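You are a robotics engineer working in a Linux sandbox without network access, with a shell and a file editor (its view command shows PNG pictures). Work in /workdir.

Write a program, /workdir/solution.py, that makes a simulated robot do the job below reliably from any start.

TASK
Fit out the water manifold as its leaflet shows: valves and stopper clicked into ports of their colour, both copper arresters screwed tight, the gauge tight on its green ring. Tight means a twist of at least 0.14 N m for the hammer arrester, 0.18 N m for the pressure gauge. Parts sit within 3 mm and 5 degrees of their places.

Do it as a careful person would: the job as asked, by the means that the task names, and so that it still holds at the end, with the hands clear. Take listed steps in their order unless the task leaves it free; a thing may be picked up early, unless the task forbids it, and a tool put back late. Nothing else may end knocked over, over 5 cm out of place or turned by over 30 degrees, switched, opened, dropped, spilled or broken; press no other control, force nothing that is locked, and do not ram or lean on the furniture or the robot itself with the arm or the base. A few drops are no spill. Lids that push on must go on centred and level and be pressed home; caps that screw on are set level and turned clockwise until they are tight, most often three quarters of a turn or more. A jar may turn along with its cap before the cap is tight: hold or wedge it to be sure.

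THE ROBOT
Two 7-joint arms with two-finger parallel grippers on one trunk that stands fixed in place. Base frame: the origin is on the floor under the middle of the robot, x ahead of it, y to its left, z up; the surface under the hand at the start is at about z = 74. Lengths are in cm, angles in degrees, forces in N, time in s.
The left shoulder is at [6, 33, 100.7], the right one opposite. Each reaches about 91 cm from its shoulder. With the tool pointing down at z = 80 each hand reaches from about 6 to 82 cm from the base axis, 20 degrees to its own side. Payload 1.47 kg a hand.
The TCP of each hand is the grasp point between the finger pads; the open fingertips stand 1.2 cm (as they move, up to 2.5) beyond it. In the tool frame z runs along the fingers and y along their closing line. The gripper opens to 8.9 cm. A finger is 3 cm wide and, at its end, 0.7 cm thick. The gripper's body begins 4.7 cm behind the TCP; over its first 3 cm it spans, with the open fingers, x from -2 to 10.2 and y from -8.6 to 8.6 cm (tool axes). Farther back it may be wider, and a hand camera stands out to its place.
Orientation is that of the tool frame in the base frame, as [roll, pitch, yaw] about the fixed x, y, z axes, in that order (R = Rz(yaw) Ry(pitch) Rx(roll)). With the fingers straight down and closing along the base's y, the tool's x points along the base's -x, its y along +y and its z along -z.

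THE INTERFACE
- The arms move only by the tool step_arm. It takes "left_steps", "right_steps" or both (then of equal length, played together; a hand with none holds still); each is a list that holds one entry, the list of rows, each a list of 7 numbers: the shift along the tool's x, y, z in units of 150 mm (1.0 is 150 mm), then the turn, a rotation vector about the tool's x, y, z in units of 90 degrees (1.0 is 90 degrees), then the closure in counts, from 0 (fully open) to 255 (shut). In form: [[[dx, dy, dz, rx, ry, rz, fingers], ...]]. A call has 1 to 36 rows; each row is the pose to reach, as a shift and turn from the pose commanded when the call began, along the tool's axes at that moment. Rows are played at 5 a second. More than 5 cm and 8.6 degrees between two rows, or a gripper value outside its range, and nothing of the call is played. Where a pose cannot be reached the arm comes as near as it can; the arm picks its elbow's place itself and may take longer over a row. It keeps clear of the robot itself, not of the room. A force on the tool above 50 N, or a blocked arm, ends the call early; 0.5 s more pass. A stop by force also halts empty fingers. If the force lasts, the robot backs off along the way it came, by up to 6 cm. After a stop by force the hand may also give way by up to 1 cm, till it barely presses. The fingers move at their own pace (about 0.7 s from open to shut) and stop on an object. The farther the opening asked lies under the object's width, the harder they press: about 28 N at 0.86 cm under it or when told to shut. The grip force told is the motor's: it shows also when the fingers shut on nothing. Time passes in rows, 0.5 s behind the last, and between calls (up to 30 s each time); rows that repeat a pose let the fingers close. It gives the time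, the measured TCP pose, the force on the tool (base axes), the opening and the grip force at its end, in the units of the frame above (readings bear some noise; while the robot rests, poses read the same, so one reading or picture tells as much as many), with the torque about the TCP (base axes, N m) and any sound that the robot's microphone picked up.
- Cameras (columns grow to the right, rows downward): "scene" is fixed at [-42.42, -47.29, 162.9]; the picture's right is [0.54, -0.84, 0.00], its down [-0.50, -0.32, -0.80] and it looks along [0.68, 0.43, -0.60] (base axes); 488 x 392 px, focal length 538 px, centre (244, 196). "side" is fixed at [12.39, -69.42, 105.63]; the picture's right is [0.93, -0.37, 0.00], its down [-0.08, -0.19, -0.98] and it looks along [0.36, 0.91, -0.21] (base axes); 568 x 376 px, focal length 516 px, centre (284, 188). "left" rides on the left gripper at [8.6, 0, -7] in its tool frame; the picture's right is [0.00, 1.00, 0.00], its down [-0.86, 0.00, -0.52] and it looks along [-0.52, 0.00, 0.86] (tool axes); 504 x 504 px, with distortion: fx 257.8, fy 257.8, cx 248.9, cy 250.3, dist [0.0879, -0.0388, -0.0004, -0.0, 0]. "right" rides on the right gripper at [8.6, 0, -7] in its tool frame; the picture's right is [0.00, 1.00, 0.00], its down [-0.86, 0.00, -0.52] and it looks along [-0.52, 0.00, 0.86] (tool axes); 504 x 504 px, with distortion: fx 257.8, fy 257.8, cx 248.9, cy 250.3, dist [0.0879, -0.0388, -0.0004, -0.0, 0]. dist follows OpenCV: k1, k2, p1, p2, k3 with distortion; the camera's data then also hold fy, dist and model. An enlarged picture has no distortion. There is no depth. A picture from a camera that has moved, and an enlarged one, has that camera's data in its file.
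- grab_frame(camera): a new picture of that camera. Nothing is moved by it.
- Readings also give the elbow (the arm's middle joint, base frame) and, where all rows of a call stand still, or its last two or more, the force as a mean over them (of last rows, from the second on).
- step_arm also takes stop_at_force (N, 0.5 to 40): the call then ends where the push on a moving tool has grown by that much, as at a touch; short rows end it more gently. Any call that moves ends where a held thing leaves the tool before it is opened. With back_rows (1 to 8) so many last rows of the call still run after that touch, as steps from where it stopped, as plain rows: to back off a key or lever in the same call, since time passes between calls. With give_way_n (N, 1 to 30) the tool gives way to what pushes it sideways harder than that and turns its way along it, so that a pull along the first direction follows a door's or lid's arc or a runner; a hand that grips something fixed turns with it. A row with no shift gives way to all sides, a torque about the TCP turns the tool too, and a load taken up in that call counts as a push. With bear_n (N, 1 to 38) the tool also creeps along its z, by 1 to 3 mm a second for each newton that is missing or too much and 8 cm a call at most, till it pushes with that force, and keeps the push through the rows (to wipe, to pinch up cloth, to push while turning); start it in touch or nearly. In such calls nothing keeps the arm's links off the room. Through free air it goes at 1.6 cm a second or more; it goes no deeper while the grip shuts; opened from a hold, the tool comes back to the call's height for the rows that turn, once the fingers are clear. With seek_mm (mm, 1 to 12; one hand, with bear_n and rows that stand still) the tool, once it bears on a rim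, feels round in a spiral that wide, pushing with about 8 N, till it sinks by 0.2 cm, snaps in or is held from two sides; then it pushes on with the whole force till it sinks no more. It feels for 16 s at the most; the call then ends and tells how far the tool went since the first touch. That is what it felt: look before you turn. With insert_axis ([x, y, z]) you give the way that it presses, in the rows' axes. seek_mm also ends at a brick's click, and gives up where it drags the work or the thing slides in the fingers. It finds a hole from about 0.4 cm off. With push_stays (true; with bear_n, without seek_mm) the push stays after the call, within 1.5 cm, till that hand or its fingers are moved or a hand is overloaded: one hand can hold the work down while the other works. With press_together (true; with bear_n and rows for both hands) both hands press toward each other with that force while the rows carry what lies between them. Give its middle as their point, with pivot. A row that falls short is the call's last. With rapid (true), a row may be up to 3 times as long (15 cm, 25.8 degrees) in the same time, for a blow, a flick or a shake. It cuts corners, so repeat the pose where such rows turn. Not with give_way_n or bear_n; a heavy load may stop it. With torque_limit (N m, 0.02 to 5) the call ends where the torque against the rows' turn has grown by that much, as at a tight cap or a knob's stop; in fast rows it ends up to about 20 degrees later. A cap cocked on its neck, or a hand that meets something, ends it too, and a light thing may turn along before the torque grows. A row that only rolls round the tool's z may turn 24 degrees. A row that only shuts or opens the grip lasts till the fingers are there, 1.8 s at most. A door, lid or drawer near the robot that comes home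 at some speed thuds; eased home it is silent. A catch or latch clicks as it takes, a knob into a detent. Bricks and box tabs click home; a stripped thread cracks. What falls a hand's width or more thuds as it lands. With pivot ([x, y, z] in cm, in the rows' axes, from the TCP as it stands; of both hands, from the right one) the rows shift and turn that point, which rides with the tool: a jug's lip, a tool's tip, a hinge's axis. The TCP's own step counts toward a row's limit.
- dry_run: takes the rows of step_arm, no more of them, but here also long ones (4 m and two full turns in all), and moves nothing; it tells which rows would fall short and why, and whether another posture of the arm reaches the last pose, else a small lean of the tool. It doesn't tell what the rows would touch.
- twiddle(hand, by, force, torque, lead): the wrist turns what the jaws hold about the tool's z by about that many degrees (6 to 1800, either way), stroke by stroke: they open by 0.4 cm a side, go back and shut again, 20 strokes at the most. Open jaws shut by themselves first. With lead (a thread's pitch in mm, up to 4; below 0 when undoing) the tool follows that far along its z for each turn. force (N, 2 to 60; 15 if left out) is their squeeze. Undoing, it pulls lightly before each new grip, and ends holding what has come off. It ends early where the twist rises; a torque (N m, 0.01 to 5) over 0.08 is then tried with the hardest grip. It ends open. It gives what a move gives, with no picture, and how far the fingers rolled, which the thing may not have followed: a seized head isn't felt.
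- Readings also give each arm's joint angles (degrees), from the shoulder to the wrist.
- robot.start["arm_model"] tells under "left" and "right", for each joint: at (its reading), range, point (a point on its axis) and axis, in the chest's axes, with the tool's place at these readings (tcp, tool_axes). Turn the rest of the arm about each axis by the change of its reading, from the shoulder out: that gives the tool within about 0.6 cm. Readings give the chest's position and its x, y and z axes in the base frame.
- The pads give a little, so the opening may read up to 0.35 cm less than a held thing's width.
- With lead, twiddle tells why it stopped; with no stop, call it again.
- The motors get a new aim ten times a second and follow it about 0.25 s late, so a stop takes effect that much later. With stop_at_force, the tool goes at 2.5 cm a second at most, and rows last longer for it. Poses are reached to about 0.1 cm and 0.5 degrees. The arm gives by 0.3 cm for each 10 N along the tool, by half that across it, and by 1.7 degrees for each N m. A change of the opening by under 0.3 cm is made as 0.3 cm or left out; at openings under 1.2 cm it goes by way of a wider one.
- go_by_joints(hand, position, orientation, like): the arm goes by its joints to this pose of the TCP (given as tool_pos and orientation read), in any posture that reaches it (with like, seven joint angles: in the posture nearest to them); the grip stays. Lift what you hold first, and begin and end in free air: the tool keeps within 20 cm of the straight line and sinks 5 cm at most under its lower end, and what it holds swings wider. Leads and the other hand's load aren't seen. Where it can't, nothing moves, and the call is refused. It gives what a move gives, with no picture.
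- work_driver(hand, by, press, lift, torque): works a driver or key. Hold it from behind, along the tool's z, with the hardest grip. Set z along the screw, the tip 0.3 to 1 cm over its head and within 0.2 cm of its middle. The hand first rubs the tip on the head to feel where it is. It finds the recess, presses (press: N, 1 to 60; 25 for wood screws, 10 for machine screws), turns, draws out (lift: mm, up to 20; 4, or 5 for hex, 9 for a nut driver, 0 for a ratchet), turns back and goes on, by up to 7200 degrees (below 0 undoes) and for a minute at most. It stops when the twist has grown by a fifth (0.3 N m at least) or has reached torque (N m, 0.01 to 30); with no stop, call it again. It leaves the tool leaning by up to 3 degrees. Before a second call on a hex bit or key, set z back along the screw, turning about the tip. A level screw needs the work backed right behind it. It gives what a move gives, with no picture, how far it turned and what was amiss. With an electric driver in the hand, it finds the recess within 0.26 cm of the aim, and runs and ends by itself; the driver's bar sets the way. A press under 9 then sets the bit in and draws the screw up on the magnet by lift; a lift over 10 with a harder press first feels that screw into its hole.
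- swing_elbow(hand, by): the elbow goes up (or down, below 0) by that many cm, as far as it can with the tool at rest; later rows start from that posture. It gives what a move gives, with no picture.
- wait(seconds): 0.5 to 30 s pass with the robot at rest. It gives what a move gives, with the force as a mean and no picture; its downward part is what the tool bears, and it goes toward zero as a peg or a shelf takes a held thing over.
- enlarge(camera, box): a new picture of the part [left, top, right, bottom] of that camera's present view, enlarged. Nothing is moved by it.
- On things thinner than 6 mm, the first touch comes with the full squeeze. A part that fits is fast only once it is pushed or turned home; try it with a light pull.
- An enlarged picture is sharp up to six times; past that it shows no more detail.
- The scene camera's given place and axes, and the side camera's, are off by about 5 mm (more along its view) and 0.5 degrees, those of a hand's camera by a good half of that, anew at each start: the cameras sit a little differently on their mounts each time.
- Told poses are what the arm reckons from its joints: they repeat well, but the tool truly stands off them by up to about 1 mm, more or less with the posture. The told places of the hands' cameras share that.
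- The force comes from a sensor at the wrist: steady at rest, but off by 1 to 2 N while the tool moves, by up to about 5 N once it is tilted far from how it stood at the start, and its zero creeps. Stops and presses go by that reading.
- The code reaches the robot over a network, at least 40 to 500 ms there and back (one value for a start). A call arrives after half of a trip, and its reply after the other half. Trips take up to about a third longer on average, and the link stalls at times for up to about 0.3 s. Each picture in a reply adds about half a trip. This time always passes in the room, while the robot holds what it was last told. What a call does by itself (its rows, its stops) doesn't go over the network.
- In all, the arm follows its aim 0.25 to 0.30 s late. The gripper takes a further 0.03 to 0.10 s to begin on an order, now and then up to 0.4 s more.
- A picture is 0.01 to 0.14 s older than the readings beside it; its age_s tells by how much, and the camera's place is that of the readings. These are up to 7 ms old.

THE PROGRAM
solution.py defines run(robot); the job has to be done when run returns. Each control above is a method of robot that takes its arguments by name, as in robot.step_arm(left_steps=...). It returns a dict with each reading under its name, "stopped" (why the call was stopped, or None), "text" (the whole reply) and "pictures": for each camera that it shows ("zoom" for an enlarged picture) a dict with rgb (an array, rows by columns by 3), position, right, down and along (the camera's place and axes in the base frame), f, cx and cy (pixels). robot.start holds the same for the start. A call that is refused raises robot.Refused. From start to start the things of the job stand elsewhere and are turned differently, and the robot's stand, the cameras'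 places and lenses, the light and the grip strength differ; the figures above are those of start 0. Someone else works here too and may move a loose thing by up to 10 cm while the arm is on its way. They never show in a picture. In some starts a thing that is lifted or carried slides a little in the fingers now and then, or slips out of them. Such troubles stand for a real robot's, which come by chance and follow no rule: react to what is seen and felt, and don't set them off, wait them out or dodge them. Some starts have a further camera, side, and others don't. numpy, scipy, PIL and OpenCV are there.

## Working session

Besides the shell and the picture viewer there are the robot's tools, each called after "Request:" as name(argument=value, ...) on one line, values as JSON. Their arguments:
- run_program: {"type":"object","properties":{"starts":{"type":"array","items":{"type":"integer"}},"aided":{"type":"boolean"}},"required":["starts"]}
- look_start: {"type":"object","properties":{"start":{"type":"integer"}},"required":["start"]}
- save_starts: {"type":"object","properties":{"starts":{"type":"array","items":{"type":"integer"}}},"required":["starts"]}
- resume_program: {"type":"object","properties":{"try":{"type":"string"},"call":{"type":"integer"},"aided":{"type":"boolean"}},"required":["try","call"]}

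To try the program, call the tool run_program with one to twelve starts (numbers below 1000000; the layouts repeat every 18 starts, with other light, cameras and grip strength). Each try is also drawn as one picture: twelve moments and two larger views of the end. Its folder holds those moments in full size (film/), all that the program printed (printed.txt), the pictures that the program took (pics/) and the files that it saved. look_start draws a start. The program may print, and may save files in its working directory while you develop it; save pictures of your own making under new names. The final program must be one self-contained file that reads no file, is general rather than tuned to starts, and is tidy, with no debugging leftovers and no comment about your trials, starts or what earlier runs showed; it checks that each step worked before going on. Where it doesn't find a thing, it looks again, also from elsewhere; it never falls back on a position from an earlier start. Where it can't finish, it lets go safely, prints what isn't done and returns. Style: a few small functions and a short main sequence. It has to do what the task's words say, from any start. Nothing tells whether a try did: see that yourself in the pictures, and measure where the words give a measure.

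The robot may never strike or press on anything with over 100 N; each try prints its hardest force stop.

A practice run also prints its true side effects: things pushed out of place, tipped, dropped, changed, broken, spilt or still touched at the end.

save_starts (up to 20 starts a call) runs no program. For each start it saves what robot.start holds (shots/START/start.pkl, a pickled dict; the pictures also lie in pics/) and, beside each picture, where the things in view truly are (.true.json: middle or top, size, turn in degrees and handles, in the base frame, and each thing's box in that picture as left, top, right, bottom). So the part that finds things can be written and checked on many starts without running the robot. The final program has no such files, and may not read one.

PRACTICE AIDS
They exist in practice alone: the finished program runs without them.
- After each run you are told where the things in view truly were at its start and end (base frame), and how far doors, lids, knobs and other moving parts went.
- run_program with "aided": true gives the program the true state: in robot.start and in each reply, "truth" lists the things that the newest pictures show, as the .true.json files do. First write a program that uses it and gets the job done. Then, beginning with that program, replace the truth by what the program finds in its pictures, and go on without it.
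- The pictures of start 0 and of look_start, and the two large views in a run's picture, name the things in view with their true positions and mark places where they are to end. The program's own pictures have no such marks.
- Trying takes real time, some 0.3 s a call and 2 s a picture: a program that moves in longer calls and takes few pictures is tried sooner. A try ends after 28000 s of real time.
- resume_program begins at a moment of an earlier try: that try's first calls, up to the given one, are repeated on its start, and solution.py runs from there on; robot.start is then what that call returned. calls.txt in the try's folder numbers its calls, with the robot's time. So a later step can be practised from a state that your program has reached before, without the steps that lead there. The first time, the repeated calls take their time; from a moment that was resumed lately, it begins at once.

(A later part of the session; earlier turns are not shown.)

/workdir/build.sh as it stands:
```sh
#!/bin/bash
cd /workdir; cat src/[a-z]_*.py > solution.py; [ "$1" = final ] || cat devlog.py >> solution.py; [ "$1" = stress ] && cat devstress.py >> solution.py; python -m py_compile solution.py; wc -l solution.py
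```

```bash
cd /workdir && cat src/e_plan.py; cat lg.sh; cat devlog.py
```

```text
# ---------------------------------------------------------------- planning

LIFT, PROUD = 10.5, 0.5
YAWS = np.arange(0, 360, 15.0)
PAD_SPOTS = grid((-1.2, -0.8, 0, 0.8, 1.2), [0], (0.6, 1.15, 1.65, 1.95, 2.2))
Way = namedtuple("Way", "cost arm place axes width opening posture")


def cheapest(ways):
    return min(ways, key=lambda way: way.cost, default=None)


def tilt_cost(tilt):
    return (tilt / 10) ** 2 + 2.5 * np.maximum(np.abs(tilt) - 48, 0)


def ways_to(arms, targets, axes, spots, width, skip, cost, lift=LIFT):
    """For each turn of the tool, the best way to bring a spot of it down on its target, round a part of this width."""
    bench = arms[0].bench
    place = targets[..., None, :] - spots @ axes.transpose(0, 2, 1)
    openings = np.minimum(width + np.array([1.4, 0.8, 0.4]), OPEN)
    room = np.array([np.minimum(bench.hand_gap(place, axes[:, None], opening, skip), (opening - width) / 2)
                     for opening in openings])
    opening = openings[room.argmax(0)]
    room = np.minimum(room.max(0), bench.hand_gap(place, axes[:, None], width, skip) + 0.1)
    cost = np.where(room > max(0.12 - 0.1 * len(bench.failures), -0.28), cost + 90 * (0.7 - room), np.inf)
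    for failure in bench.failures:
        alike = (axes * failure.axes).sum((1, 2)) > 2.9
        cost += 60 * alike[:, None] * (np.linalg.norm(place - failure.place, axis=2) < 2)
    best = np.flatnonzero(np.isfinite(cost.min(1)))
    best = best, cost[best].argmin(1)
    place, axes, opening, cost = place[best], axes[best[0]], opening[best], cost[best]
    ways = []
    for arm in arms:
        q, strain = arm.postures(place, axes, lift)
        ways += [Way(cost[k] + strain[k] + 20 * arm.parked(), arm, place[k], axes[k], width, opening[k], q[k])
                 for k in np.flatnonzero(np.isfinite(strain))]
    return ways


def grips_at(arms, part, target, width, yaws, step, skip):
    """The ways to take the part at this point, with the jaws level."""
    yaw, tilt = grid(yaws, np.arange(-45, 61, step)).T
    axes = hand_axes(yaw, tilt)
    edge = np.minimum(PAD_HALF - np.abs(PAD_SPOTS[:, 0]), FINGERTIP - PAD_SPOTS[:, 2])
    off_palm = ((part.hull() - target) @ axes[..., 2].T).min(0)[:, None] + PAD_SPOTS[:, 2] > -4.3
    cost = np.where(off_palm, tilt_cost(tilt)[:, None] + 70 * np.maximum(0.9 - edge, 0), np.inf)
    return ways_to(arms, target, axes, PAD_SPOTS, width, skip, cost)


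def grips_between_bars(arms, part):
    """The ways to take a part that has fallen between the two bars, with the jaws closing along them."""
    bench = arms[0].bench
    along, height = level(bench.yaw + 90), part.at(part.kind.length / 2)[2] - bench.origin[2]
    low, high = (sign * underside(part.kind, part.head - bench.origin, part.axis, sign * along) for sign in (1, -1))
    target = bench.place(np.array([0, (low + high) / 2, height]))
    return grips_at(arms, part, target, high - low, bench.yaw + np.array([0, 180]), 15, part)


def grips(arms, part):
    """The ways to take the part, best first: square on its head, from end to end, or else askew or by its collar."""
    kind, across = part.kind, bearing(part.axis) + np.array([0, 180])
    yaws, step = (YAWS, 15) if abs(part.axis[2]) > 0.97 else (across, 5)
    ways = grips_at(arms, part, part.at(kind.hold), 2 * kind.radius, yaws, step, part)
    if abs(part.axis[2]) < 0.35:
        ways += grips_at(arms, part, part.at(kind.length / 2), kind.length, across + 90, 15, part)
    if arms[0].bench.on_plate(part.head) and abs(arms[0].bench.local(part.head)[0]) < 1:
        ways += grips_between_bars(arms, part)
    if all(way.cost > 120 for way in ways):
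        collars = [cylinder for cylinder in kind.cylinders if cylinder[0] > 1]
        for (radius, low, top, _), skew in product(collars, np.arange(-30, 31, 10)):
            width = np.abs(level(skew)) @ [2 * radius, min(top - low, 2 * PAD_HALF), 0] + 0.2
            ways += [way._replace(cost=way.cost + 20 + abs(skew))
                     for way in grips_at(arms, part, part.at((low + top) / 2), width, across + skew, 10, None)]
    return sorted(ways, key=lambda way: way.cost)


def upright_tilt(held, limit=63):
    """The tilt of the hand that stands the held part on its tip; None if that is over the limit."""
    tilt = np.degrees(np.arctan2(held.axis[0], -held.axis[2]))
    return tilt if abs(held.axis[1]) < 0.5 and abs(tilt) < limit else None


def seatings(arm, held, width, goal, skip=None):
    """The ways to set the held part on its seat, where it stands proud until it is made fast."""
    tilt = upright_tilt(held, 72)
    if tilt is None:
        return []
    return ways_to([arm], goal.head + PROUD * UP, hand_axes(YAWS, tilt), held.head[None], width, skip, tilt_cost(tilt))


def direct_grip(ways, part, goal):
    """The best of these grips from which the part can go straight to its seat, if there is one."""
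    best, least, known = None, np.inf, {}
    for way in ways:
        held = part.pinched(way.place, way.axes)
        if way.cost > min(least, ways[0].cost + 150) or len(known) >= 40:
            break
        if way.width == 2 * part.kind.radius and (tilt := upright_tilt(held)) is not None:
            key = way.arm, round(tilt / 5), *np.round(held.head * 2)
            if key not in known:
                known[key] = cheapest(seatings(way.arm, held, way.width, goal, part))
            if known[key] and way.cost + known[key].cost < least:
                best, least = way, way.cost + known[key].cost
    return best


def free_spots(arm, count=5):
    """The places on the bench with the most room round them, and each one's cost."""
    bench, around = arm.bench, np.vstack([circle(radius, 0.5, 16)[0] for radius in (1, 3, 5)])
    spots = bench.place(grid(np.arange(FRONT_X + 7, 4, 2), np.arange(-32, WALL_Y - 11, 2), [0]))
    room = bench.gap(spots[:, None] + around, steep=20, cap=3)
    cost, chosen = -25 * room + 0.5 * np.linalg.norm(spots - arm.place, axis=1), []
    for k in np.argsort(cost):
        if room[k] > -1 and all(np.linalg.norm(spots[k] - spots[j]) > 5 for j in chosen):
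            chosen.append(k)
    return spots[chosen[:count]], cost[chosen[:count]]


def laying_tilts(arm):
    """Tilts of the hand for putting the held part down. The first stands a squat part up, and lays a long one flat."""
    held, kind = arm.held, arm.held.kind
    tilt = upright_tilt(held) if kind.length < 2.5 * kind.radius else None
    if tilt is None:
        x, y, z = held.axis
        tilt = np.degrees(np.arctan(z / x) if abs(y) < 0.5 else np.arcsin(arm.axes[2, 0]))
        tilt -= 90 * np.sign(tilt) * (abs(tilt) > 62)
    return sorted([tilt, *range(-35, 56, 10)], key=lambda other: abs(other - tilt))


def layings(arm, fitter, tilt):
    """The ways to put the held part down at this tilt, so that the arm fitter can take it well."""
    held, upright = arm.held, hand_axes(0, tilt)
    height = max(-underside(held.kind, np.zeros(3), upright @ held.axis),
                 0.1 - ((hand_points(arm.width)[0] - held.head) @ upright[2]).min())
    spots, cost = free_spots(arm)
    which, yaw = grid(range(len(spots)), YAWS).T
    heads, axes, cost = spots[which.astype(int)] + (height + 0.05) * UP, hand_axes(yaw, tilt), cost[which.astype(int)]
    if abs((upright @ held.axis)[2]) < 0.5:
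        after = hand_axes(bearing(-axes @ held.axis), 45)
        place = heads - after @ [-0.8, 0, 1.65] + 0.3 * UP
        cramped = arm.bench.hand_gap(place, after, 5) < 0.5
        cost = cost + np.minimum(fitter.postures(place, after, LIFT)[1] + 300 * cramped, 300)
    return ways_to([arm], heads, axes, held.head[None], arm.width, None, cost[:, None])


def strokes(arms, goal):
    """The best way to take the part on its seat for turning, and how far the hand can turn it clockwise."""
    best, least, width, top = None, np.inf, 2 * goal.kind.radius, goal.at(goal.kind.length + 0.5)
    for tilt in (0, -12, 12, -24, 24, -36, 36):
        free = arms[0].bench.hand_gap(top, hand_axes(YAWS, tilt), width + 0.9, goal) > 0.25
        for arm in arms if 2.5 * abs(tilt) < least else ():
            first, strain = arm.postures(np.tile(top, (len(YAWS), 1)), hand_axes(YAWS, tilt), LIFT)
            q, going, arc = first, np.isfinite(strain), np.zeros(len(YAWS))
            for step in range(9):
                last, (q, reached) = q, arm.chain.inverse(top, hand_axes(YAWS - 15 * step, tilt), q, 6)
                going &= reached & (np.abs(q - last).max(1) < 50)
                going &= np.roll(free, step) & (arm.limb_room(q, arm.other.home) > 0)
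                arc[going] = 15 * step
            cost = np.where(arc >= 30, strain + 2.5 * abs(tilt) + 1.2 * (120 - arc) + 10 * arm.parked(), np.inf)
            k = cost.argmin()
            if cost[k] < least:
                least = cost[k]
                best = Way(least, arm, top, hand_axes(YAWS[k], tilt), width, width + 0.9, first[k]), arc[k]
    if best is None:
        raise Trouble(f"no room to turn the {goal.kind.name}")
    return best
#!/bin/bash
# lg.sh RUN FROM TO [width]: compact log between times
awk -v a=$2 -v b=$3 '$1+0>=a && $1+0<=b' runs/$1/log.txt | grep -v -E "^ *[0-9.]+ +(#[0-9]+ pic|grips|direct_grip|sight_again|look_closely|= True)" | sed -E 's/ +/ /g; s/\[ /[/g; s/, /,/g; s/ q\[[^]]*\]//; s/red valve/R/g; s/blue valve/B/g; s/\{.stop_at_force.: ([0-9]+)\}/saf\1/; s/[0-9]+ \((left|right) hand\): the force on the tool changed by as much as was asked/STOP/' | cut -c1-${4:-170}


# ---- dev wrapper
import time as _time, traceback as _tb, functools as _ft, builtins as _bi
np.set_printoptions(precision=2, suppress=True, linewidth=200)
_LOG = open("log.txt", "w"); _S = dict(t=0, truth=[], depth=0, pics=0, bench=None)
def _log(*a): _bi.print(f"{_S['t']:6.1f}", " " * _S['depth'], *a, file=_LOG, flush=True)
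def print(*a): _log("PRINT", *a); _bi.print(int(_S['t']), *[str(x)[:110] for x in a])
def _fmt(v):
    b = _S['bench']
    if isinstance(v, Part): return f"<{v.kind.name} {b.local(v.head) if v.head[2] > 50 else v.head} {v.axis} {v.score:.2f}{_err(v) if v.head[2] > 50 else ''}>"
    if isinstance(v, Way): return f"<{v.arm and v.arm.side} c{v.cost:.0f} {b.local(v.place)} yaw{bearing(v.axes[:,0]):.0f} tilt{np.degrees(np.arcsin(v.axes[2,0])):.0f} w{v.width:.1f}/{v.opening:.1f} q{np.round(v.posture).astype(int).tolist()}>"
    if isinstance(v, Kind): return v.name
    if isinstance(v, Arm): return v.side
    if isinstance(v, tuple): return " ".join(map(_fmt, v))
    if isinstance(v, list): return "" if v and isinstance(v[0], Arm) else f"[{len(v)}]" + (_fmt(v[0]) if v and isinstance(v[0], Way) else "")
    if isinstance(v, np.ndarray) and v.shape == (3,) and v[2] > 50 and b.origin is not None: return str(b.local(v))
    return f"{v:.2f}" if isinstance(v, float) else "" if isinstance(v, (Bench, dict)) else str(v)
def _err(p):
    key = {"red valve": "cartridge", "blue valve": "cartridge"}.get(p.kind.name, p.kind.name)
    c = [t for t in _S['truth'] if key in t['name']]
    if not c: return ""
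    m = p.at(p.kind.length / 2); t = min(c, key=lambda t: np.linalg.norm(m - t['centre']))
    return f" err{m - t['centre']} tilt{np.degrees(np.arccos(p.axis[2])):.0f}/{t['tilt']}"
def _wrap(name):
    f = globals()[name]
    def g(*a, **k):
        if name == "sight_held": _prior = a[0].held.moved(a[0].place, a[0].axes)
        _log(name, _fmt(a)); _S['depth'] += 1; t0 = _time.process_time()
        try: r = f(*a, **k)
        finally: _S['depth'] -= 1
        if name == "sight_held": _log("HELD prior", _fmt(_prior), "seen", _fmt(a[0].held.moved(a[0].place, a[0].axes)))
        elif name == "survey": [_log("  stock", _fmt(p)) for p in _S['bench'].loose]; _log("  block", _S['bench'].block and _fmt(_S['bench'].block[0].top))
        elif name == "measure": _log("= origin", _S['bench'].origin, _S['bench'].yaw, [x.eye_error for x in a[0]])
        elif r is not None: _log("=", _fmt(r), f"({_time.process_time() - t0:.1f}s)")
        return r
    globals()[name] = g
for _n in "measure survey look_closely seated scan fasten press pick lay_down insert screw grips direct_grip strokes sight_again sight_held fit".split(): _wrap(_n)
_bf = best_fit
_m = match
def match(*a):
    r = _m(*a)
    if len(r) == 1: _log("  prior score", r, [_m(*a[:3], [v], a[4]) for v in a[3]])
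    return r
def best_fit(*a):
    r = _bf(*a)
    if len(a[2]) == 1 or a[3].__name__ != "unsupported": _log("  fit", _fmt(r))
    return r
_T0 = Arm.tighten
def _T1(s, *a):
    r = _T0(s, *a); _log("TIGHTEN", round(float(r), 2)); return r
Arm.tighten = _T1
_B0 = Bench.__init__
def _B1(s): _B0(s); _S['bench'] = s
Bench.__init__ = _B1
class _Robot:
    def __init__(s, r): s.r, s.start, s.Refused, s.n = r, r.start, r.Refused, 0
    def __getattr__(s, name):
        def call(**k):
            s.n += 1
            try: r = getattr(s.r, name)(**k)
            except s.Refused as e: _log("REFUSED", name, e); raise
            _S['t'] = r.get('time', _S['t']); b = _S['bench']
            if r.get('truth'): _S['truth'] = r['truth']
            if _S['pics'] > _S.get('cap', 300): raise RuntimeError("picture cap")
            if name == "enlarge": _S['pics'] += 1; _log(f"#{s.n} pic{_S['pics']}", k['camera']); return r
            h = k.get('hand') or ('left' if 'left_steps' in k else 'right'); p = np.array(r[h + '_tool_pos'])
            opts = {a: v for a, v in k.items() if a in ('bear_n', 'stop_at_force', 'torque_limit', 'seek_mm')}
            extra = f"dq{np.abs(np.array(k['like']) - r[h + '_joint angles']).max():.0f}" if 'like' in k else f"F{r[h + '_force']} T{r[h + '_ft_torque'][2]}"
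            _log(f"#{s.n} {name[:4]} {h[0]}", b.local(p) if b.origin is not None else p, r[h + '_orientation'], f"w{r[h + '_width']}", extra, opts or "", (r['stopped'] or "").split("; the comm")[0][-70:], r.get('heard') or "")
            if r['stopped'] and ('block' in r['stopped'] or '50' in r['stopped'] or name != 'step_arm') or 'crack' in str(r.get('heard')): print("!!", s.n, name, r['stopped'], r.get('heard'))
            return r
        return call
_run = run
def run(robot):
    t0 = _time.time()
    try: _run(_Robot(robot))
    except Exception: _log(_tb.format_exc()); _bi.print(_tb.format_exc()[-600:])
    print("END fitted", len(_S['bench'].fitted), "pics", _S['pics'], "cpu", int(_time.process_time()), "real", int(_time.time() - t0), "MB", __import__("resource").getrusage(0).ru_maxrss // 1024)
```

```bash
cd /workdir && ./lg.sh 031_start59 995 1016 150 | tail -22; echo ----; ./lg.sh 031_start71 920 962 150 | grep -v "go_b" | tail -34; ls; ls shots
```

```text
 995.0 = 86.35 (0.2s)
 995.0 fit arrester [-3.4 -8.05 4.6 ]
 996.7 #558 go_b l [-16.83 -22.43 17.01] [-179.8,-0.1,0.3] w0.0 dq1 
 998.2 #559 step l [-16.84 -22.46 17.01] [-179.9,0.0,0.2] w8.87 F[-0.1,-0.1,0.1] T0.02 
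 999.9 #561 go_b l [-19.39 -12.96 17.13] [179.8,-0.2,30.2] w8.87 dq0 
 999.9 prior score [0.8] [array([0.85]),array([0.75])]
 999.9 prior score [0.86] [array([0.89]),array([0.83])]
 999.9 prior score [0.44] [array([0.39]),array([0.5])]
 999.9 prior score [0.45] [array([0.37]),array([0.53])]
 999.9 = <arrester [-12.29 -16.88 1.27] [-0.4 -0.91 -0. ] 0.86 err[0.09 0.01 -0.1 ] tilt90/90> (1.7s)
 999.9 = [103]<left c7 [-12.5 -17.36 2.92] yaw-114 tilt0 w2.5/3.9> (0.4s)
 999.9 = <left c48 [-12.74 -17.91 3. ] yaw66 tilt45 w2.5/3.9> (0.4s)
 999.9 pick <left c48 [-12.74 -17.91 3. ] yaw66 tilt45 w2.5/3.9> <arrester [-12.29 -16.88 1.27] [-0.4 -0.91 -0. ] 0.86 err[0.09 0.01 -0.1 ] tilt90/90>
1003.8 #563 step l [-19.39 -12.95 17.1 ] [180.0,-0.2,30.0] w3.91 F[0.1,-0.3,-0.2] T0.02 
1005.8 #564 go_b l [-12.72 -17.92 13.45] [179.9,-44.9,66.4] w3.91 dq2 
1005.8 prior score [0.74] [array([0.74])]
1005.8 prior score [0.86] [array([0.86])]
1005.8 fit <arrester [-12.27 -16.77 1.16] [-0.39 -0.91 0.11] 0.86 err[0.1 0.11 -0.31] tilt84/90>
1011.1 #566 step l [-12.73 -17.88 2.98] [-180.0,-44.9,66.3] w3.91 F[-0.6,0.8,2.0] T-0.07 saf6 
1012.2 #567 step l [-12.74 -17.88 3. ] [180.0,-45.0,66.3] w2.48 F[-0.9,0.8,2.6] T-0.05 
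1014.5 #568 step l [-12.75 -17.97 5.27] [-180.0,-44.9,66.3] w0.0 F[-0.2,0.6,2.5] T-0.04 saf12 stopped in row 1 (left hand): the held thing left the to
1014.5 PRINT arrester,attempt 1: the arrester did not come free
----
 922.2 #531 step r [-28.06 -8.19 17.13] [180.0,-0.2,-60.0] w3.86 F[-0.5,0.7,-1.1] T0.01 
 928.2 prior score [0.77] [array([0.77])]
 928.2 prior score [0.79] [array([0.79])]
 928.2 fit <arrester [-19.26 -9.39 1.34] [1. -0. -0.02] 0.79 err[-0.14 -0.19 0.01] tilt91/90>
 933.3 #534 step r [-17.75 -9.45 3.16] [-179.7,-45.0,179.5] w3.86 F[-0.6,0.6,-1.0] T0.08 saf6 
 934.5 #535 step r [-17.76 -9.53 3.2 ] [-179.8,-44.9,179.5] w2.54 F[-0.4,0.7,-0.9] T0.07 
 935.9 #536 step r [-17.66 -9.48 5.3 ] [-179.8,-44.9,179.6] w0.0 F[0.0,0.9,1.3] T0.07 saf12 stopped in row 1 (right hand): the held thing left the too
 935.9 PRINT arrester,attempt 1: the arrester did not come free
 937.5 #537 step r [-17.73 -9.52 15.79] [-179.7,-44.9,179.4] w0.0 F[-0.5,0.6,-1.2] T0.07 
 937.5 seated <arrester [-3.4 -8.05 9.38] [0. 0. 1.] 1.00 err[-6.71 0.04 -0.04] tilt0/0> 0.90
 941.8 #539 step r [2.35 -18.67 22.44] [-179.8,-14.9,150.1] w8.89 F[-0.7,0.6,-0.9] T0.01 
 943.1 fit <arrester [-4.53 -8.06 9.43] [-0.17 -0.01 0.99] 0.25 err[-7.69 0.04 0.02] tilt10/0>
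 943.1 = False (0.4s)
 946.7 prior score [0.84] [array([0.85]),array([0.82])]
 946.7 prior score [0.85] [array([0.88]),array([0.82])]
 946.7 = <arrester [-19.38 -9.46 1.49] [1. -0.02 0.01] 0.83 err[-0.26 -0.04 0.14] tilt90/90> (1.6s)
 946.7 = [110]<right c7 [-18.71 -9.47 3.14] yaw-1 tilt-5 w2.5/3.9> (0.4s)
 946.7 = <right c101 [-18.26 -9.48 3.22] yaw179 tilt45 w2.5/3.9> (0.4s)
 946.7 pick <right c101 [-18.26 -9.48 3.22] yaw179 tilt45 w2.5/3.9> <arrester [-19.38 -9.46 1.49] [1. -0.02 0.01] 0.83 err[-0.26 -0.04 0.14] tilt90/90
 950.4 #547 step r [-13.35 -16.85 15.16] [-179.9,-15.0,179.9] w3.86 F[-0.5,0.8,-1.0] T0.04 
 956.6 #549 step r [-18.25 -9.51 3.19] [-179.8,-44.9,178.6] w3.86 F[-0.3,0.8,-1.0] T0.09 saf6 
 957.6 #550 step r [-18.24 -9.52 3.2 ] [-179.8,-44.9,178.6] w2.5 F[-0.3,0.5,-0.4] T0.09 
 959.3 #551 step r [-18.23 -9.53 5.32] [-179.9,-44.9,178.6] w0.0 F[0.2,0.8,0.7] T0.09 saf12 stopped in row 1 (right hand): the held thing left the too
 959.3 PRINT arrester,attempt 2: the arrester did not come free
 961.0 #552 step r [-18.24 -9.56 15.84] [-179.8,-44.8,178.5] w0.0 F[-0.4,0.6,-1.1] T0.07 
 961.0 seated <arrester [-3.4 -8.05 9.38] [0. 0. 1.] 1.00 err[-6.71 0.04 -0.04] tilt0/0> 0.90
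__pycache__
all15.sh
build.sh
d1.py
data.pkl
data.py
dev.py
devlog.py
devres.py
devstress.py
e1.py
e2.py
fake.py
g1.py
h1.py
h2.py
h3.py
h4.py
held.py
hp.py
lg.sh
lib0.py
lst.py
mem.py
mkres.py
mont.py
ng.py
pics
pm.py
pp.py
presses.py
rl.py
runs
s1.py
s10.py
s2.py
s3.py
s4.py
s5.py
s6.py
s7.py
s8.py
s9.py
scr.py
seeks.py
shots
slips.py
solution.py
src
start0
sub.py
t1.py
t10.py
t11.py
t12.py
t13.py
t14.py
t15.py
t2.py
t3.py
t4.py
t5.py
t6.py
t7.py
t8.py
t9.py
tmp
0
1
10
11
12
13
14
15
16
17
2
3
30
31
32
33
34
4
40
45
48
49
5
50
51
54
6
7
70
8
9
```

```bash
cd /workdir && cp -r src tmp/src_v6 && ./build.sh final && grep -n -i -E "truth|open\(|debug|trial" solution.py; md5sum solution.py
```

```text
1431 solution.py
7f0ad70ff855b65516bd126d66277d92  solution.py
```

Request:
run_program(starts=[108,109,111,114,116,117,118,119,122,123])

```text
start 108: the program ran to its end; ended at 1364 s after 769 calls; force stops 0; side effects: none; picture: runs/032_start108/film.png
truly, at the start (base frame, cm): sealing ring middle [30.8, -13.1, 74.4], turned 144.0 degrees; valve cartridge middle [40.9, 19.7, 75.4], turned -76.0 degrees; valve cartridge middle [44.1, -2.5, 77.1], turned -22.0 degrees; valve cartridge middle [38.8, -16.1, 75.3], turned 87.0 degrees; blanking stopper middle [48.5, 41.6, 75.2], turned 160.0 degrees; valve cartridge middle [36.5, 42.7, 75.3], turned 47.0 degrees; valve cartridge middle [23.8, 24.2, 75.4], turned 159.0 degrees; valve cartridge middle [27.1, 1.6, 75.4], turned -24.0 degrees; valve cartridge middle [40.7, 14.4, 75.3], turned 157.0 degrees; hammer arrester middle [43.1, -9.8, 75.3], turned -137.0 degrees; hammer arrester middle [53.1, 36.3, 75.3], turned -84.0 degrees; pressure gauge middle [35.1, 0.8, 76.2], turned -156.0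 degrees; green mailer left inner wall middle [40.0, -34.1, 74.1], turned to 0.0 degrees (shut 90.0, open 0.0); green mailer left wall top middle [40.0, -37.5, 74.1], turned to 0.0 degrees (shut 90.0, open 0.0); valve block middle [33.3, 18.5, 75.0], turned -90.0 degrees; key tin middle [55.0, -34.0, 74.8], turned -87.0 degrees
truly, at the end (base frame, cm): sealing ring middle [47.6, -3.7, 79.0], turned 144.0 degrees; valve cartridge middle [47.6, 7.5, 80.4], turned 38.0 degrees; valve cartridge middle [54.4, 23.0, 80.4], turned 23.0 degrees; valve cartridge middle [47.6, 17.8, 80.4], turned -112.0 degrees; blanking stopper middle [54.4, 12.6, 79.8], turned -113.0 degrees; valve cartridge middle [54.4, 17.8, 80.4], turned -83.0 degrees; valve cartridge middle [47.6, 12.6, 80.4], turned -134.0 degrees; valve cartridge middle [47.6, 23.0, 80.4], turned -105.0 degrees; valve cartridge middle [54.4, 7.4, 80.4], turned -51.0 degrees; hammer arrester middle [47.6, 1.6, 82.5], turned 133.0 degrees; hammer arrester middle [54.4, 1.6, 82.5], turned -4.0 degrees; pressure gauge middle [47.6, -3.8, 81.6], turned -133.0 degrees
truly, parts that move: green mailer left inner wall turns from 90 (shut) to 0 (open) degrees: 0 at the start, 0 to 0 on the way, 0 at the end; green mailer left wall top turns from 90 (shut) to 0 (open) degrees: 0 at the start, 0 to 0 on the way, 0 at the end; green mailer left outer wall turns from 90 (shut) to 0 (open) degrees: -0 at the start, -0 to -0 on the way, -0 at the end; green mailer left front ear turns from 90 (shut) to 0 (open) degrees: -0 at the start, -0 to -0 on the way, -0 at the end; green mailer left back ear turns from 90 (shut) to 0 (open) degrees: 0 at the start, 0 to 0 on the way, 0 at the end
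red valve, attempt 1: no clear way for the arm
red valve, attempt 2: no clear way for the arm
blue valve, attempt 1: the fingers met something at the blue valve

start 109: the program ran to its end; ended at 1489 s after 855 calls; force stops 1, the hardest at 50 N; side effects: none; picture: runs/032_start109/film.png
truly, at the start (base frame, cm): sealing ring middle [41.9, -8.5, 74.4], turned -89.0 degrees; valve cartridge middle [54.5, 35.2, 75.4], turned -41.0 degrees; valve cartridge middle [39.7, 32.5, 75.3], turned 71.0 degrees; valve cartridge middle [33.2, -2.1, 75.3], turned -144.0 degrees; blanking stopper middle [50.0, 41.5, 75.2], turned 161.0 degrees; valve cartridge middle [46.2, 24.4, 75.5], turned -166.0 degrees; valve cartridge middle [48.3, -1.2, 76.2], turned -16.0 degrees; valve cartridge middle [41.1, 43.5, 75.4], turned -144.0 degrees; valve cartridge middle [31.2, 22.9, 75.3], turned 173.0 degrees; hammer arrester middle [41.4, 1.5, 77.9], turned -100.0 degrees; hammer arrester middle [48.9, -15.3, 75.3], turned -119.0 degrees; pressure gauge middle [34.3, -10.8, 76.2], turned 47.0 degrees; valve block middle [38.3, 18.5, 75.0], turned -90.0 degrees; green mailer left inner wall middle [45.0, -34.1, 74.1], turned to 0.0 degrees (shut 90.0, open 0.0); green mailer left wall top middle [45.0, -37.5, 74.1], turned to 0.0 degrees (shut 90.0, open 0.0); key tin middle [60.0, -34.0, 74.8], turned -87.0 degrees
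truly, at the end (base frame, cm): sealing ring middle [52.6, -3.9, 79.0], turned -63.0 degrees; valve cartridge middle [52.6, 7.4, 80.4], turned -112.0 degrees; valve cartridge middle [59.4, 23.0, 80.4], turned 113.0 degrees; valve cartridge middle [52.6, 23.0, 80.4], turned -105.0 degrees; blanking stopper middle [59.4, 12.6, 79.8], turned 90.0 degrees; valve cartridge middle [59.4, 7.4, 80.4], turned -125.0 degrees; valve cartridge middle [52.6, 17.8, 80.4], turned -157.0 degrees; valve cartridge middle [52.6, 12.6, 80.4], turned -51.0 degrees; valve cartridge middle [59.4, 17.8, 80.4], turned -143.0 degrees; hammer arrester middle [52.6, 1.6, 82.5], turned 102.0 degrees; hammer arrester middle [59.4, 1.6, 82.5], turned -16.0 degrees; pressure gauge middle [52.6, -3.8, 81.6], turned 100.0 degrees
truly, parts that move: green mailer left inner wall turns from 90 (shut) to 0 (open) degrees: 0 at the start, 0 to 0 on the way, 0 at the end; green mailer left wall top turns from 90 (shut) to 0 (open) degrees: 0 at the start, 0 to 0 on the way, 0 at the end; green mailer left outer wall turns from 90 (shut) to 0 (open) degrees: -0 at the start, -0 to -0 on the way, -0 at the end; green mailer left front ear turns from 90 (shut) to 0 (open) degrees: -0 at the start, -0 to -0 on the way, -0 at the end; green mailer left back ear turns from 90 (shut) to 0 (open) degrees: 0 at the start, 0 to 0 on the way, 0 at the end
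blue valve, attempt 1: the blue valve slipped out of the fingers
blue valve, attempt 1: the blue valve did not go in
arrester, attempt 1: the arrester slipped out of the fingers

start 111: the program ran to its end; ended at 1313 s after 741 calls; force stops 0; side effects: none; picture: runs/032_start111/film.png
truly, at the start (base frame, cm): sealing ring middle [40.6, -14.2, 74.4], turned -36.0 degrees; valve cartridge middle [42.1, 37.7, 75.4], turned -159.0 degrees; valve cartridge middle [34.1, 37.0, 75.3], turned 158.0 degrees; valve cartridge middle [42.9, -0.1, 76.2], turned 72.0 degrees; blanking stopper middle [39.2, -11.2, 75.1], turned 61.0 degrees; valve cartridge middle [48.9, 31.6, 75.3], turned -106.0 degrees; valve cartridge middle [25.7, 22.7, 75.4], turned -100.0 degrees; valve cartridge middle [25.6, 0.4, 75.4], turned -105.0 degrees; valve cartridge middle [40.5, 22.8, 75.4], turned -104.0 degrees; hammer arrester middle [41.1, -23.1, 75.3], turned -163.0 degrees; hammer arrester middle [51.2, -11.9, 75.3], turned -95.0 degrees; pressure gauge middle [32.5, -14.0, 76.2], turned 178.0 degrees; green mailer left inner wall middle [40.0, -34.1, 74.1], turned to 0.0 degrees (shut 90.0, open 0.0); key tin middle [55.0, -34.0, 74.8], turned -87.0 degrees; green mailer left wall top middle [40.0, -37.5, 74.1], turned to 0.0 degrees (shut 90.0, open 0.0); green mailer left outer wall middle [40.0, -41.0, 74.1], turned to -0.0 degrees (shut 90.0, open 0.0)
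truly, at the end (base frame, cm): sealing ring middle [47.6, -3.7, 79.0], turned -21.0 degrees; valve cartridge middle [47.6, 7.4, 80.4], turned -172.0 degrees; valve cartridge middle [54.4, 7.4, 80.4], turned 103.0 degrees; valve cartridge middle [47.6, 23.0, 80.4], turned -102.0 degrees; blanking stopper middle [54.4, 12.6, 79.8], turned 168.0 degrees; valve cartridge middle [54.4, 17.8, 80.4], turned -102.0 degrees; valve cartridge middle [47.6, 12.6, 80.4], turned -37.0 degrees; valve cartridge middle [47.6, 17.8, 80.4], turned -135.0 degrees; valve cartridge middle [54.4, 23.0, 80.4], turned 129.0 degrees; hammer arrester middle [54.4, 1.6, 82.5], turned -140.0 degrees; hammer arrester middle [47.6, 1.6, 82.5], turned -154.0 degrees; pressure gauge middle [47.6, -3.8, 81.6], turned -129.0 degrees; green mailer left front ear middle [31.0, -41.9, 74.1], turned to -0.0 degrees (shut 90.0, open 0.0)
truly, parts that move: green mailer left inner wall turns from 90 (shut) to 0 (open) degrees: 0 at the start, 0 to 0 on the way, 0 at the end; green mailer left wall top turns from 90 (shut) to 0 (open) degrees: 0 at the start, 0 to 0 on the way, 0 at the end; green mailer left outer wall turns from 90 (shut) to 0 (open) degrees: -0 at the start, -0 to -0 on the way, -0 at the end; green mailer left front ear turns from 90 (shut) to 0 (open) degrees: -0 at the start, -0 to -0 on the way, -0 at the end; green mailer left back ear turns from 90 (shut) to 0 (open) degrees: 0 at the start, 0 to 0 on the way, 0 at the end
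red valve, attempt 1: the red valve slipped out of the fingers

start 114: the program ran to its end; ended at 1365 s after 732 calls; force stops 1, the hardest at 50 N; side effects: none; picture: runs/032_start114/film.png
truly, at the start (base frame, cm): sealing ring middle [44.1, -2.7, 74.4], turned 33.0 degrees; valve cartridge middle [63.9, 38.8, 75.4], turned 69.0 degrees; valve cartridge middle [41.3, 25.4, 75.3], turned 171.0 degrees; valve cartridge middle [64.3, -4.3, 75.3], turned -85.0 degrees; blanking stopper middle [41.3, -4.6, 75.1], turned -140.0 degrees; valve cartridge middle [55.5, 44.0, 75.3], turned -94.0 degrees; valve cartridge middle [42.3, 10.6, 75.4], turned -69.0 degrees; valve cartridge middle [48.6, 41.7, 75.4], turned -49.0 degrees; valve cartridge middle [55.7, 11.8, 75.3], turned -174.0 degrees; hammer arrester middle [51.0, 5.2, 75.3], turned -94.0 degrees; hammer arrester middle [56.2, 18.4, 75.3], turned 1.0 degrees; pressure gauge middle [62.2, -9.5, 76.2], turned 96.0 degrees; valve block middle [48.3, 23.5, 75.0], turned -90.0 degrees; green mailer left inner wall middle [55.0, -29.1, 74.1], turned to 0.0 degrees (shut 90.0, open 0.0); green mailer left wall top middle [55.0, -32.5, 74.1], turned to 0.0 degrees (shut 90.0, open 0.0); green mailer left front ear middle [46.0, -36.9, 74.1], turned to -0.0 degrees (shut 90.0, open 0.0)
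truly, at the end (base frame, cm): sealing ring middle [62.6, 1.3, 79.0], turned 78.0 degrees; valve cartridge middle [62.6, 28.0, 80.4], turned -120.0 degrees; valve cartridge middle [69.4, 22.9, 80.4], turned 111.0 degrees; valve cartridge middle [62.6, 22.8, 80.4], turned 37.0 degrees; blanking stopper middle [69.4, 17.6, 79.8], turned -157.0 degrees; valve cartridge middle [69.4, 28.0, 80.4], turned 96.0 degrees; valve cartridge middle [62.6, 12.4, 80.4], turned -114.0 degrees; valve cartridge middle [62.6, 17.6, 80.4], turned -113.0 degrees; valve cartridge middle [69.4, 12.4, 80.4], turned -126.0 degrees; hammer arrester middle [69.4, 6.6, 82.5], turned 146.0 degrees; hammer arrester middle [62.6, 6.6, 82.5], turned -5.0 degrees; pressure gauge middle [62.6, 1.2, 81.6], turned 149.0 degrees
truly, parts that move: green mailer left inner wall turns from 90 (shut) to 0 (open) degrees: 0 at the start, 0 to 0 on the way, 0 at the end; green mailer left wall top turns from 90 (shut) to 0 (open) degrees: 0 at the start, 0 to 0 on the way, 0 at the end; green mailer left front ear turns from 90 (shut) to 0 (open) degrees: -0 at the start, -0 to -0 on the way, -0 at the end; green mailer left outer wall turns from 90 (shut) to 0 (open) degrees: -0 at the start, -0 to -0 on the way, -0 at the end; green mailer left back ear turns from 90 (shut) to 0 (open) degrees: 0 at the start, 0 to 0 on the way, 0 at the end

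start 116: the program ran to its end; ended at 1381 s after 691 calls; force stops 0; side effects: none; picture: runs/032_start116/film.png
truly, at the start (base frame, cm): sealing ring middle [45.8, -13.7, 74.4], turned 149.0 degrees; valve cartridge middle [31.1, 33.7, 75.4], turned 174.0 degrees; valve cartridge middle [24.8, 13.1, 75.3], turned 171.0 degrees; valve cartridge middle [35.5, -21.0, 75.3], turned -129.0 degrees; blanking stopper middle [42.0, 39.3, 75.2], turned 30.0 degrees; valve cartridge middle [26.7, 2.5, 75.4], turned 63.0 degrees; valve cartridge middle [40.7, 7.6, 75.3], turned 180.0 degrees; valve cartridge middle [25.8, 21.9, 75.4], turned 67.0 degrees; valve cartridge middle [40.4, -1.0, 75.3], turned -131.0 degrees; hammer arrester middle [51.2, 32.0, 75.3], turned 91.0 degrees; hammer arrester middle [31.1, -3.2, 75.3], turned 115.0 degrees; pressure gauge middle [41.0, -5.3, 76.2], turned -55.0 degrees; green mailer left inner wall middle [40.0, -34.1, 74.1], turned to 0.0 degrees (shut 90.0, open 0.0); valve block middle [33.3, 18.5, 75.0], turned -90.0 degrees; key tin middle [55.0, -34.0, 74.8], turned -87.0 degrees; green mailer left wall top middle [40.0, -37.5, 74.1], turned to 0.0 degrees (shut 90.0, open 0.0)
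truly, at the end (base frame, cm): sealing ring middle [47.5, -3.7, 79.0], turned 145.0 degrees; valve cartridge middle [47.6, 23.0, 80.4], turned -118.0 degrees; valve cartridge middle [54.4, 23.0, 80.4], turned -96.0 degrees; valve cartridge middle [47.6, 17.8, 80.4], turned -74.0 degrees; blanking stopper middle [54.4, 12.6, 79.8], turned -91.0 degrees; valve cartridge middle [54.4, 17.8, 80.4], turned -120.0 degrees; valve cartridge middle [47.6, 7.4, 80.4], turned 68.0 degrees; valve cartridge middle [47.6, 12.6, 80.4], turned -16.0 degrees; valve cartridge middle [54.4, 7.4, 80.4], turned 98.0 degrees; hammer arrester middle [54.4, 1.6, 82.5], turned 152.0 degrees; hammer arrester middle [47.6, 1.6, 82.5], turned 162.0 degrees; pressure gauge middle [47.6, -3.8, 81.6], turned -2.0 degrees
truly, parts that move: green mailer left inner wall turns from 90 (shut) to 0 (open) degrees: 0 at the start, 0 to 0 on the way, 0 at the end; green mailer left wall top turns from 90 (shut) to 0 (open) degrees: 0 at the start, 0 to 0 on the way, 0 at the end; green mailer left outer wall turns from 90 (shut) to 0 (open) degrees: -0 at the start, -0 to -0 on the way, -0 at the end; green mailer left front ear turns from 90 (shut) to 0 (open) degrees: -0 at the start, -0 to -0 on the way, -0 at the end
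blue valve, attempt 1: it is not home

start 117: the program ran to its end; ended at 1292 s after 716 calls; force stops 2, the hardest at 50 N; side effects: none; picture: runs/032_start117/film.png
truly, at the start (base frame, cm): sealing ring middle [37.3, -13.2, 74.4], turned -57.0 degrees; valve cartridge middle [42.2, 20.1, 75.9], turned -176.0 degrees; valve cartridge middle [52.8, 33.7, 75.4], turned -17.0 degrees; valve cartridge middle [32.7, 35.6, 75.3], turned 130.0 degrees; blanking stopper middle [26.0, 16.6, 75.2], turned 170.0 degrees; valve cartridge middle [44.0, 31.8, 75.4], turned -68.0 degrees; valve cartridge middle [27.3, 1.8, 75.4], turned 84.0 degrees; valve cartridge middle [36.3, -23.2, 75.4], turned 61.0 degrees; valve cartridge middle [40.6, -2.1, 75.3], turned -180.0 degrees; hammer arrester middle [34.7, 0.8, 75.3], turned -148.0 degrees; hammer arrester middle [23.9, 8.2, 75.3], turned -29.0 degrees; pressure gauge middle [24.5, -6.0, 76.2], turned -130.0 degrees; green mailer left inner wall middle [40.0, -34.1, 74.1], turned to 0.0 degrees (shut 90.0, open 0.0); key tin middle [55.0, -34.0, 74.8], turned -87.0 degrees; valve block middle [33.3, 18.5, 75.0], turned -90.0 degrees; green mailer left wall top middle [40.0, -37.5, 74.1], turned to 0.0 degrees (shut 90.0, open 0.0)
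truly, at the end (base frame, cm): sealing ring middle [47.6, -3.7, 79.0], turned -89.0 degrees; valve cartridge middle [47.6, 7.4, 80.4], turned -60.0 degrees; valve cartridge middle [54.4, 17.8, 80.4], turned -37.0 degrees; valve cartridge middle [47.6, 12.6, 80.4], turned 90.0 degrees; blanking stopper middle [54.4, 12.6, 79.8], turned 22.0 degrees; valve cartridge middle [54.4, 7.4, 80.4], turned 126.0 degrees; valve cartridge middle [47.6, 23.0, 80.4], turned -115.0 degrees; valve cartridge middle [47.6, 17.8, 80.4], turned -166.0 degrees; valve cartridge middle [54.4, 23.0, 80.4], turned -172.0 degrees; hammer arrester middle [47.6, 1.6, 82.5], turned -140.0 degrees; hammer arrester middle [54.4, 1.6, 82.5], turned -172.0 degrees; pressure gauge middle [47.6, -3.8, 81.6], turned 164.0 degrees
truly, parts that move: green mailer left inner wall turns from 90 (shut) to 0 (open) degrees: 0 at the start, 0 to 0 on the way, 0 at the end; green mailer left wall top turns from 90 (shut) to 0 (open) degrees: 0 at the start, 0 to 0 on the way, 0 at the end; green mailer left outer wall turns from 90 (shut) to 0 (open) degrees: -0 at the start, -0 to -0 on the way, -0 at the end; green mailer left front ear turns from 90 (shut) to 0 (open) degrees: -0 at the start, -0 to -0 on the way, -0 at the end; green mailer left back ear turns from 90 (shut) to 0 (open) degrees: 0 at the start, 0 to 0 on the way, 0 at the end
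red valve, attempt 1: the red valve slipped out of the fingers
stopper, attempt 1: the stopper slipped out of the fingers

start 118: the program ran to its end; ended at 1315 s after 747 calls; force stops 0; side effects: none; picture: runs/032_start118/film.png
truly, at the start (base frame, cm): sealing ring middle [27.2, 9.6, 74.4], turned -33.0 degrees; valve cartridge middle [32.0, 10.7, 75.4], turned -94.0 degrees; valve cartridge middle [48.0, 48.9, 75.3], turned 16.0 degrees; valve cartridge middle [40.3, 18.4, 75.3], turned 158.0 degrees; blanking stopper middle [32.5, 45.0, 75.2], turned -156.0 degrees; valve cartridge middle [26.7, 30.4, 75.4], turned 87.0 degrees; valve cartridge middle [37.0, 51.6, 75.4], turned -86.0 degrees; valve cartridge middle [40.6, 5.9, 75.3], turned 134.0 degrees; valve cartridge middle [39.6, 27.5, 75.4], turned 102.0 degrees; hammer arrester middle [37.3, 9.5, 75.3], turned 136.0 degrees; hammer arrester middle [38.5, -3.4, 75.3], turned -2.0 degrees; pressure gauge middle [32.3, 0.9, 76.2], turned -155.0 degrees; valve block middle [33.3, 28.5, 75.0], turned -90.0 degrees; leaflet middle [75.4, 21.4, 87.3], turned -83.0 degrees; green mailer left inner wall middle [40.0, -24.1, 74.1], turned to 0.0 degrees (shut 90.0, open 0.0); key tin middle [55.0, -24.0, 74.8], turned -87.0 degrees
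truly, at the end (base frame, cm): sealing ring middle [47.6, 6.3, 79.0], turned 9.0 degrees; valve cartridge middle [47.6, 33.0, 80.4], turned -106.0 degrees; valve cartridge middle [54.4, 33.0, 80.4], turned -73.0 degrees; valve cartridge middle [47.6, 22.6, 80.4], turned -157.0 degrees; blanking stopper middle [54.4, 22.6, 79.8], turned -157.0 degrees; valve cartridge middle [54.4, 17.4, 80.4], turned -8.0 degrees; valve cartridge middle [47.6, 17.4, 80.4], turned -38.0 degrees; valve cartridge middle [47.6, 27.8, 80.4], turned -6.0 degrees; valve cartridge middle [54.4, 27.8, 80.4], turned -37.0 degrees; hammer arrester middle [47.6, 11.6, 82.5], turned 159.0 degrees; hammer arrester middle [54.4, 11.6, 82.5], turned 9.0 degrees; pressure gauge middle [47.6, 6.2, 81.6], turned -105.0 degrees; valve block middle [33.3, 28.5, 75.0], turned -90.0 degrees; green mailer left front ear middle [31.0, -31.9, 74.1], turned to -0.0 degrees (shut 90.0, open 0.0)
truly, parts that move: green mailer left inner wall turns from 90 (shut) to 0 (open) degrees: 0 at the start, 0 to 0 on the way, 0 at the end; green mailer left front ear turns from 90 (shut) to 0 (open) degrees: -0 at the start, -0 to -0 on the way, -0 at the end; green mailer left wall top turns from 90 (shut) to 0 (open) degrees: 0 at the start, 0 to 0 on the way, 0 at the end; green mailer left outer wall turns from 90 (shut) to 0 (open) degrees: -0 at the start, -0 to -0 on the way, -0 at the end; green mailer left back ear turns from 90 (shut) to 0 (open) degrees: 0 at the start, 0 to 0 on the way, 0 at the end
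stopper, attempt 1: the stopper can't be seated from this grip
stopper, attempt 2: the stopper slipped out of the fingers

start 119: the program ran to its end; ended at 1161 s after 651 calls; force stops 2, the hardest at 50 N; side effects: none; picture: runs/032_start119/film.png
truly, at the start (base frame, cm): sealing ring middle [51.1, 16.8, 74.4], turned -96.0 degrees; valve cartridge middle [54.0, 7.0, 77.1], turned 152.0 degrees; valve cartridge middle [41.7, 41.9, 75.4], turned 36.0 degrees; valve cartridge middle [56.3, 43.0, 75.3], turned 163.0 degrees; blanking stopper middle [34.8, 32.5, 75.1], turned 176.0 degrees; valve cartridge middle [38.5, 2.3, 75.3], turned 4.0 degrees; valve cartridge middle [35.8, 23.8, 75.4], turned -111.0 degrees; valve cartridge middle [60.8, -4.3, 75.3], turned -86.0 degrees; valve cartridge middle [47.6, 9.2, 75.4], turned -178.0 degrees; hammer arrester middle [45.3, 48.3, 75.3], turned -75.0 degrees; hammer arrester middle [48.7, 1.7, 75.3], turned 2.0 degrees; pressure gauge middle [45.4, -9.4, 76.2], turned 53.0 degrees; valve block middle [43.3, 23.5, 75.0], turned -90.0 degrees; green mailer left inner wall middle [50.0, -29.1, 74.1], turned to 0.0 degrees (shut 90.0, open 0.0); leaflet middle [84.0, 2.3, 87.3], turned -82.0 degrees
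truly, at the end (base frame, cm): sealing ring middle [57.7, 1.2, 79.0], turned -96.0 degrees; valve cartridge middle [57.6, 28.0, 80.4], turned 157.0 degrees; valve cartridge middle [64.4, 12.4, 80.4], turned 60.0 degrees; valve cartridge middle [57.6, 12.4, 80.4], turned 89.0 degrees; blanking stopper middle [64.4, 17.6, 79.8], turned 23.0 degrees; valve cartridge middle [64.4, 28.0, 80.4], turned 179.0 degrees; valve cartridge middle [57.6, 17.6, 80.4], turned -142.0 degrees; valve cartridge middle [57.6, 22.8, 80.4], turned -142.0 degrees; valve cartridge middle [64.4, 22.8, 80.4], turned -121.0 degrees; hammer arrester middle [64.4, 6.6, 82.5], turned 145.0 degrees; hammer arrester middle [57.6, 6.6, 82.5], turned -5.0 degrees; pressure gauge middle [57.6, 1.2, 81.6], turned 87.0 degrees
truly, parts that move: green mailer left inner wall turns from 90 (shut) to 0 (open) degrees: 0 at the start, 0 to 0 on the way, 0 at the end; green mailer left wall top turns from 90 (shut) to 0 (open) degrees: 0 at the start, 0 to 0 on the way, 0 at the end; green mailer left front ear turns from 90 (shut) to 0 (open) degrees: -0 at the start, -0 to -0 on the way, -0 at the end; green mailer left outer wall turns from 90 (shut) to 0 (open) degrees: -0 at the start, -0 to -0 on the way, -0 at the end

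start 122: the program ran to its end; ended at 1286 s after 711 calls; force stops 0; side effects: none; picture: runs/032_start122/film.png
truly, at the start (base frame, cm): sealing ring middle [20.3, 20.3, 74.4], turned 100.0 degrees; valve cartridge middle [25.3, 37.6, 75.2], turned 71.0 degrees; valve cartridge middle [34.4, 43.4, 75.3], turned 131.0 degrees; valve cartridge middle [29.3, -10.9, 75.3], turned -168.0 degrees; blanking stopper middle [22.1, 7.7, 75.2], turned -113.0 degrees; valve cartridge middle [49.8, 40.4, 75.4], turned -84.0 degrees; valve cartridge middle [36.5, 25.5, 75.4], turned 94.0 degrees; valve cartridge middle [34.2, -4.6, 75.4], turned 142.0 degrees; valve cartridge middle [21.0, 13.0, 75.4], turned -112.0 degrees; hammer arrester middle [27.9, 5.3, 75.3], turned 146.0 degrees; hammer arrester middle [38.3, -13.2, 75.3], turned 4.0 degrees; pressure gauge middle [35.1, 6.7, 76.2], turned 112.0 degrees; leaflet middle [70.5, 3.9, 87.3], turned -78.0 degrees; valve block middle [28.3, 23.5, 75.0], turned -90.0 degrees; key tin middle [50.0, -29.0, 74.8], turned -87.0 degrees; green mailer left inner wall middle [35.0, -29.1, 74.1], turned to 0.0 degrees (shut 90.0, open 0.0)
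truly, at the end (base frame, cm): sealing ring middle [42.6, 1.3, 79.0], turned 55.0 degrees; valve cartridge middle [42.6, 12.4, 80.4], turned -142.0 degrees; valve cartridge middle [49.4, 12.4, 80.4], turned -98.0 degrees; valve cartridge middle [42.6, 17.6, 80.4], turned -61.0 degrees; blanking stopper middle [49.4, 17.6, 79.8], turned -90.0 degrees; valve cartridge middle [49.4, 28.0, 80.4], turned -81.0 degrees; valve cartridge middle [42.6, 22.8, 80.4], turned -8.0 degrees; valve cartridge middle [42.6, 28.0, 80.4], turned -119.0 degrees; valve cartridge middle [49.4, 22.8, 80.4], turned -38.0 degrees; hammer arrester middle [49.4, 6.6, 82.5], turned 85.0 degrees; hammer arrester middle [42.6, 6.6, 82.5], turned 84.0 degrees; pressure gauge middle [42.6, 1.2, 81.6], turned 45.0 degrees; green mailer left front ear middle [26.0, -36.9, 74.1], turned to -0.0 degrees (shut 90.0, open 0.0); valve block middle [28.3, 23.5, 75.0], turned -90.0 degrees; green mailer left wall top middle [35.0, -32.5, 74.1], turned to 0.0 degrees (shut 90.0, open 0.0); green mailer left outer wall middle [35.0, -36.0, 74.1], turned to -0.0 degrees (shut 90.0, open 0.0)
truly, parts that move: green mailer left inner wall turns from 90 (shut) to 0 (open) degrees: 0 at the start, 0 to 0 on the way, 0 at the end; green mailer left wall top turns from 90 (shut) to 0 (open) degrees: 0 at the start, 0 to 0 on the way, 0 at the end; green mailer left front ear turns from 90 (shut) to 0 (open) degrees: -0 at the start, -0 to -0 on the way, -0 at the end; green mailer left outer wall turns from 90 (shut) to 0 (open) degrees: -0 at the start, -0 to -0 on the way, -0 at the end; green mailer left back ear turns from 90 (shut) to 0 (open) degrees: 0 at the start, 0 to 0 on the way, 0 at the end

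start 123: the program ran to its end; ended at 1363 s after 767 calls; force stops 0; side effects: none; picture: runs/032_start123/film.png
truly, at the start (base frame, cm): sealing ring middle [44.2, 43.3, 74.4], turned -176.0 degrees; valve cartridge middle [40.1, 3.4, 75.4], turned -14.0 degrees; valve cartridge middle [48.9, 38.2, 75.3], turned 151.0 degrees; valve cartridge middle [62.0, 33.0, 75.3], turned -130.0 degrees; blanking stopper middle [35.5, 15.5, 75.2], turned -114.0 degrees; valve cartridge middle [54.4, 31.9, 75.3], turned 83.0 degrees; valve cartridge middle [47.2, 4.7, 75.4], turned -9.0 degrees; valve cartridge middle [49.8, 15.6, 75.3], turned 162.0 degrees; valve cartridge middle [35.3, 26.5, 75.4], turned -91.0 degrees; hammer arrester middle [49.0, -19.9, 75.3], turned 167.0 degrees; hammer arrester middle [47.7, -3.9, 75.3], turned -172.0 degrees; pressure gauge middle [38.9, -8.0, 76.2], turned -87.0 degrees; valve block middle [43.3, 18.5, 75.0], turned -90.0 degrees
truly, at the end (base frame, cm): sealing ring middle [57.6, -3.7, 79.0], turned 109.0 degrees; valve cartridge middle [57.6, 23.0, 80.4], turned -109.0 degrees; valve cartridge middle [64.4, 7.4, 80.4], turned 90.0 degrees; valve cartridge middle [57.6, 17.8, 80.4], turned -119.0 degrees; blanking stopper middle [64.4, 12.6, 79.8], turned -173.0 degrees; valve cartridge middle [64.4, 23.0, 80.4], turned 24.0 degrees; valve cartridge middle [57.6, 12.6, 80.4], turned -82.0 degrees; valve cartridge middle [57.6, 7.4, 80.4], turned 172.0 degrees; valve cartridge middle [64.4, 17.8, 80.4], turned -103.0 degrees; hammer arrester middle [57.6, 1.6, 82.5], turned -155.0 degrees; hammer arrester middle [64.4, 1.6, 82.5], turned 161.0 degrees; pressure gauge middle [57.6, -3.8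, 81.6], turned -154.0 degrees
truly, parts that move: green mailer left inner wall turns from 90 (shut) to 0 (open) degrees: 0 at the start, 0 to 0 on the way, 0 at the end; green mailer left wall top turns from 90 (shut) to 0 (open) degrees: 0 at the start, 0 to 0 on the way, 0 at the end; green mailer left front ear turns from 90 (shut) to 0 (open) degrees: -0 at the start, -0 to -0 on the way, -0 at the end; green mailer left outer wall turns from 90 (shut) to 0 (open) degrees: -0 at the start, -0 to -0 on the way, -0 at the end; green mailer left back ear turns from 90 (shut) to 0 (open) degrees: 0 at the start, 0 to 0 on the way, 0 at the end
blue valve, attempt 1: it is not home
blue valve, attempt 2: the blue valve did not come free
blue valve, attempt 1: the fingers met something at the blue valve
```

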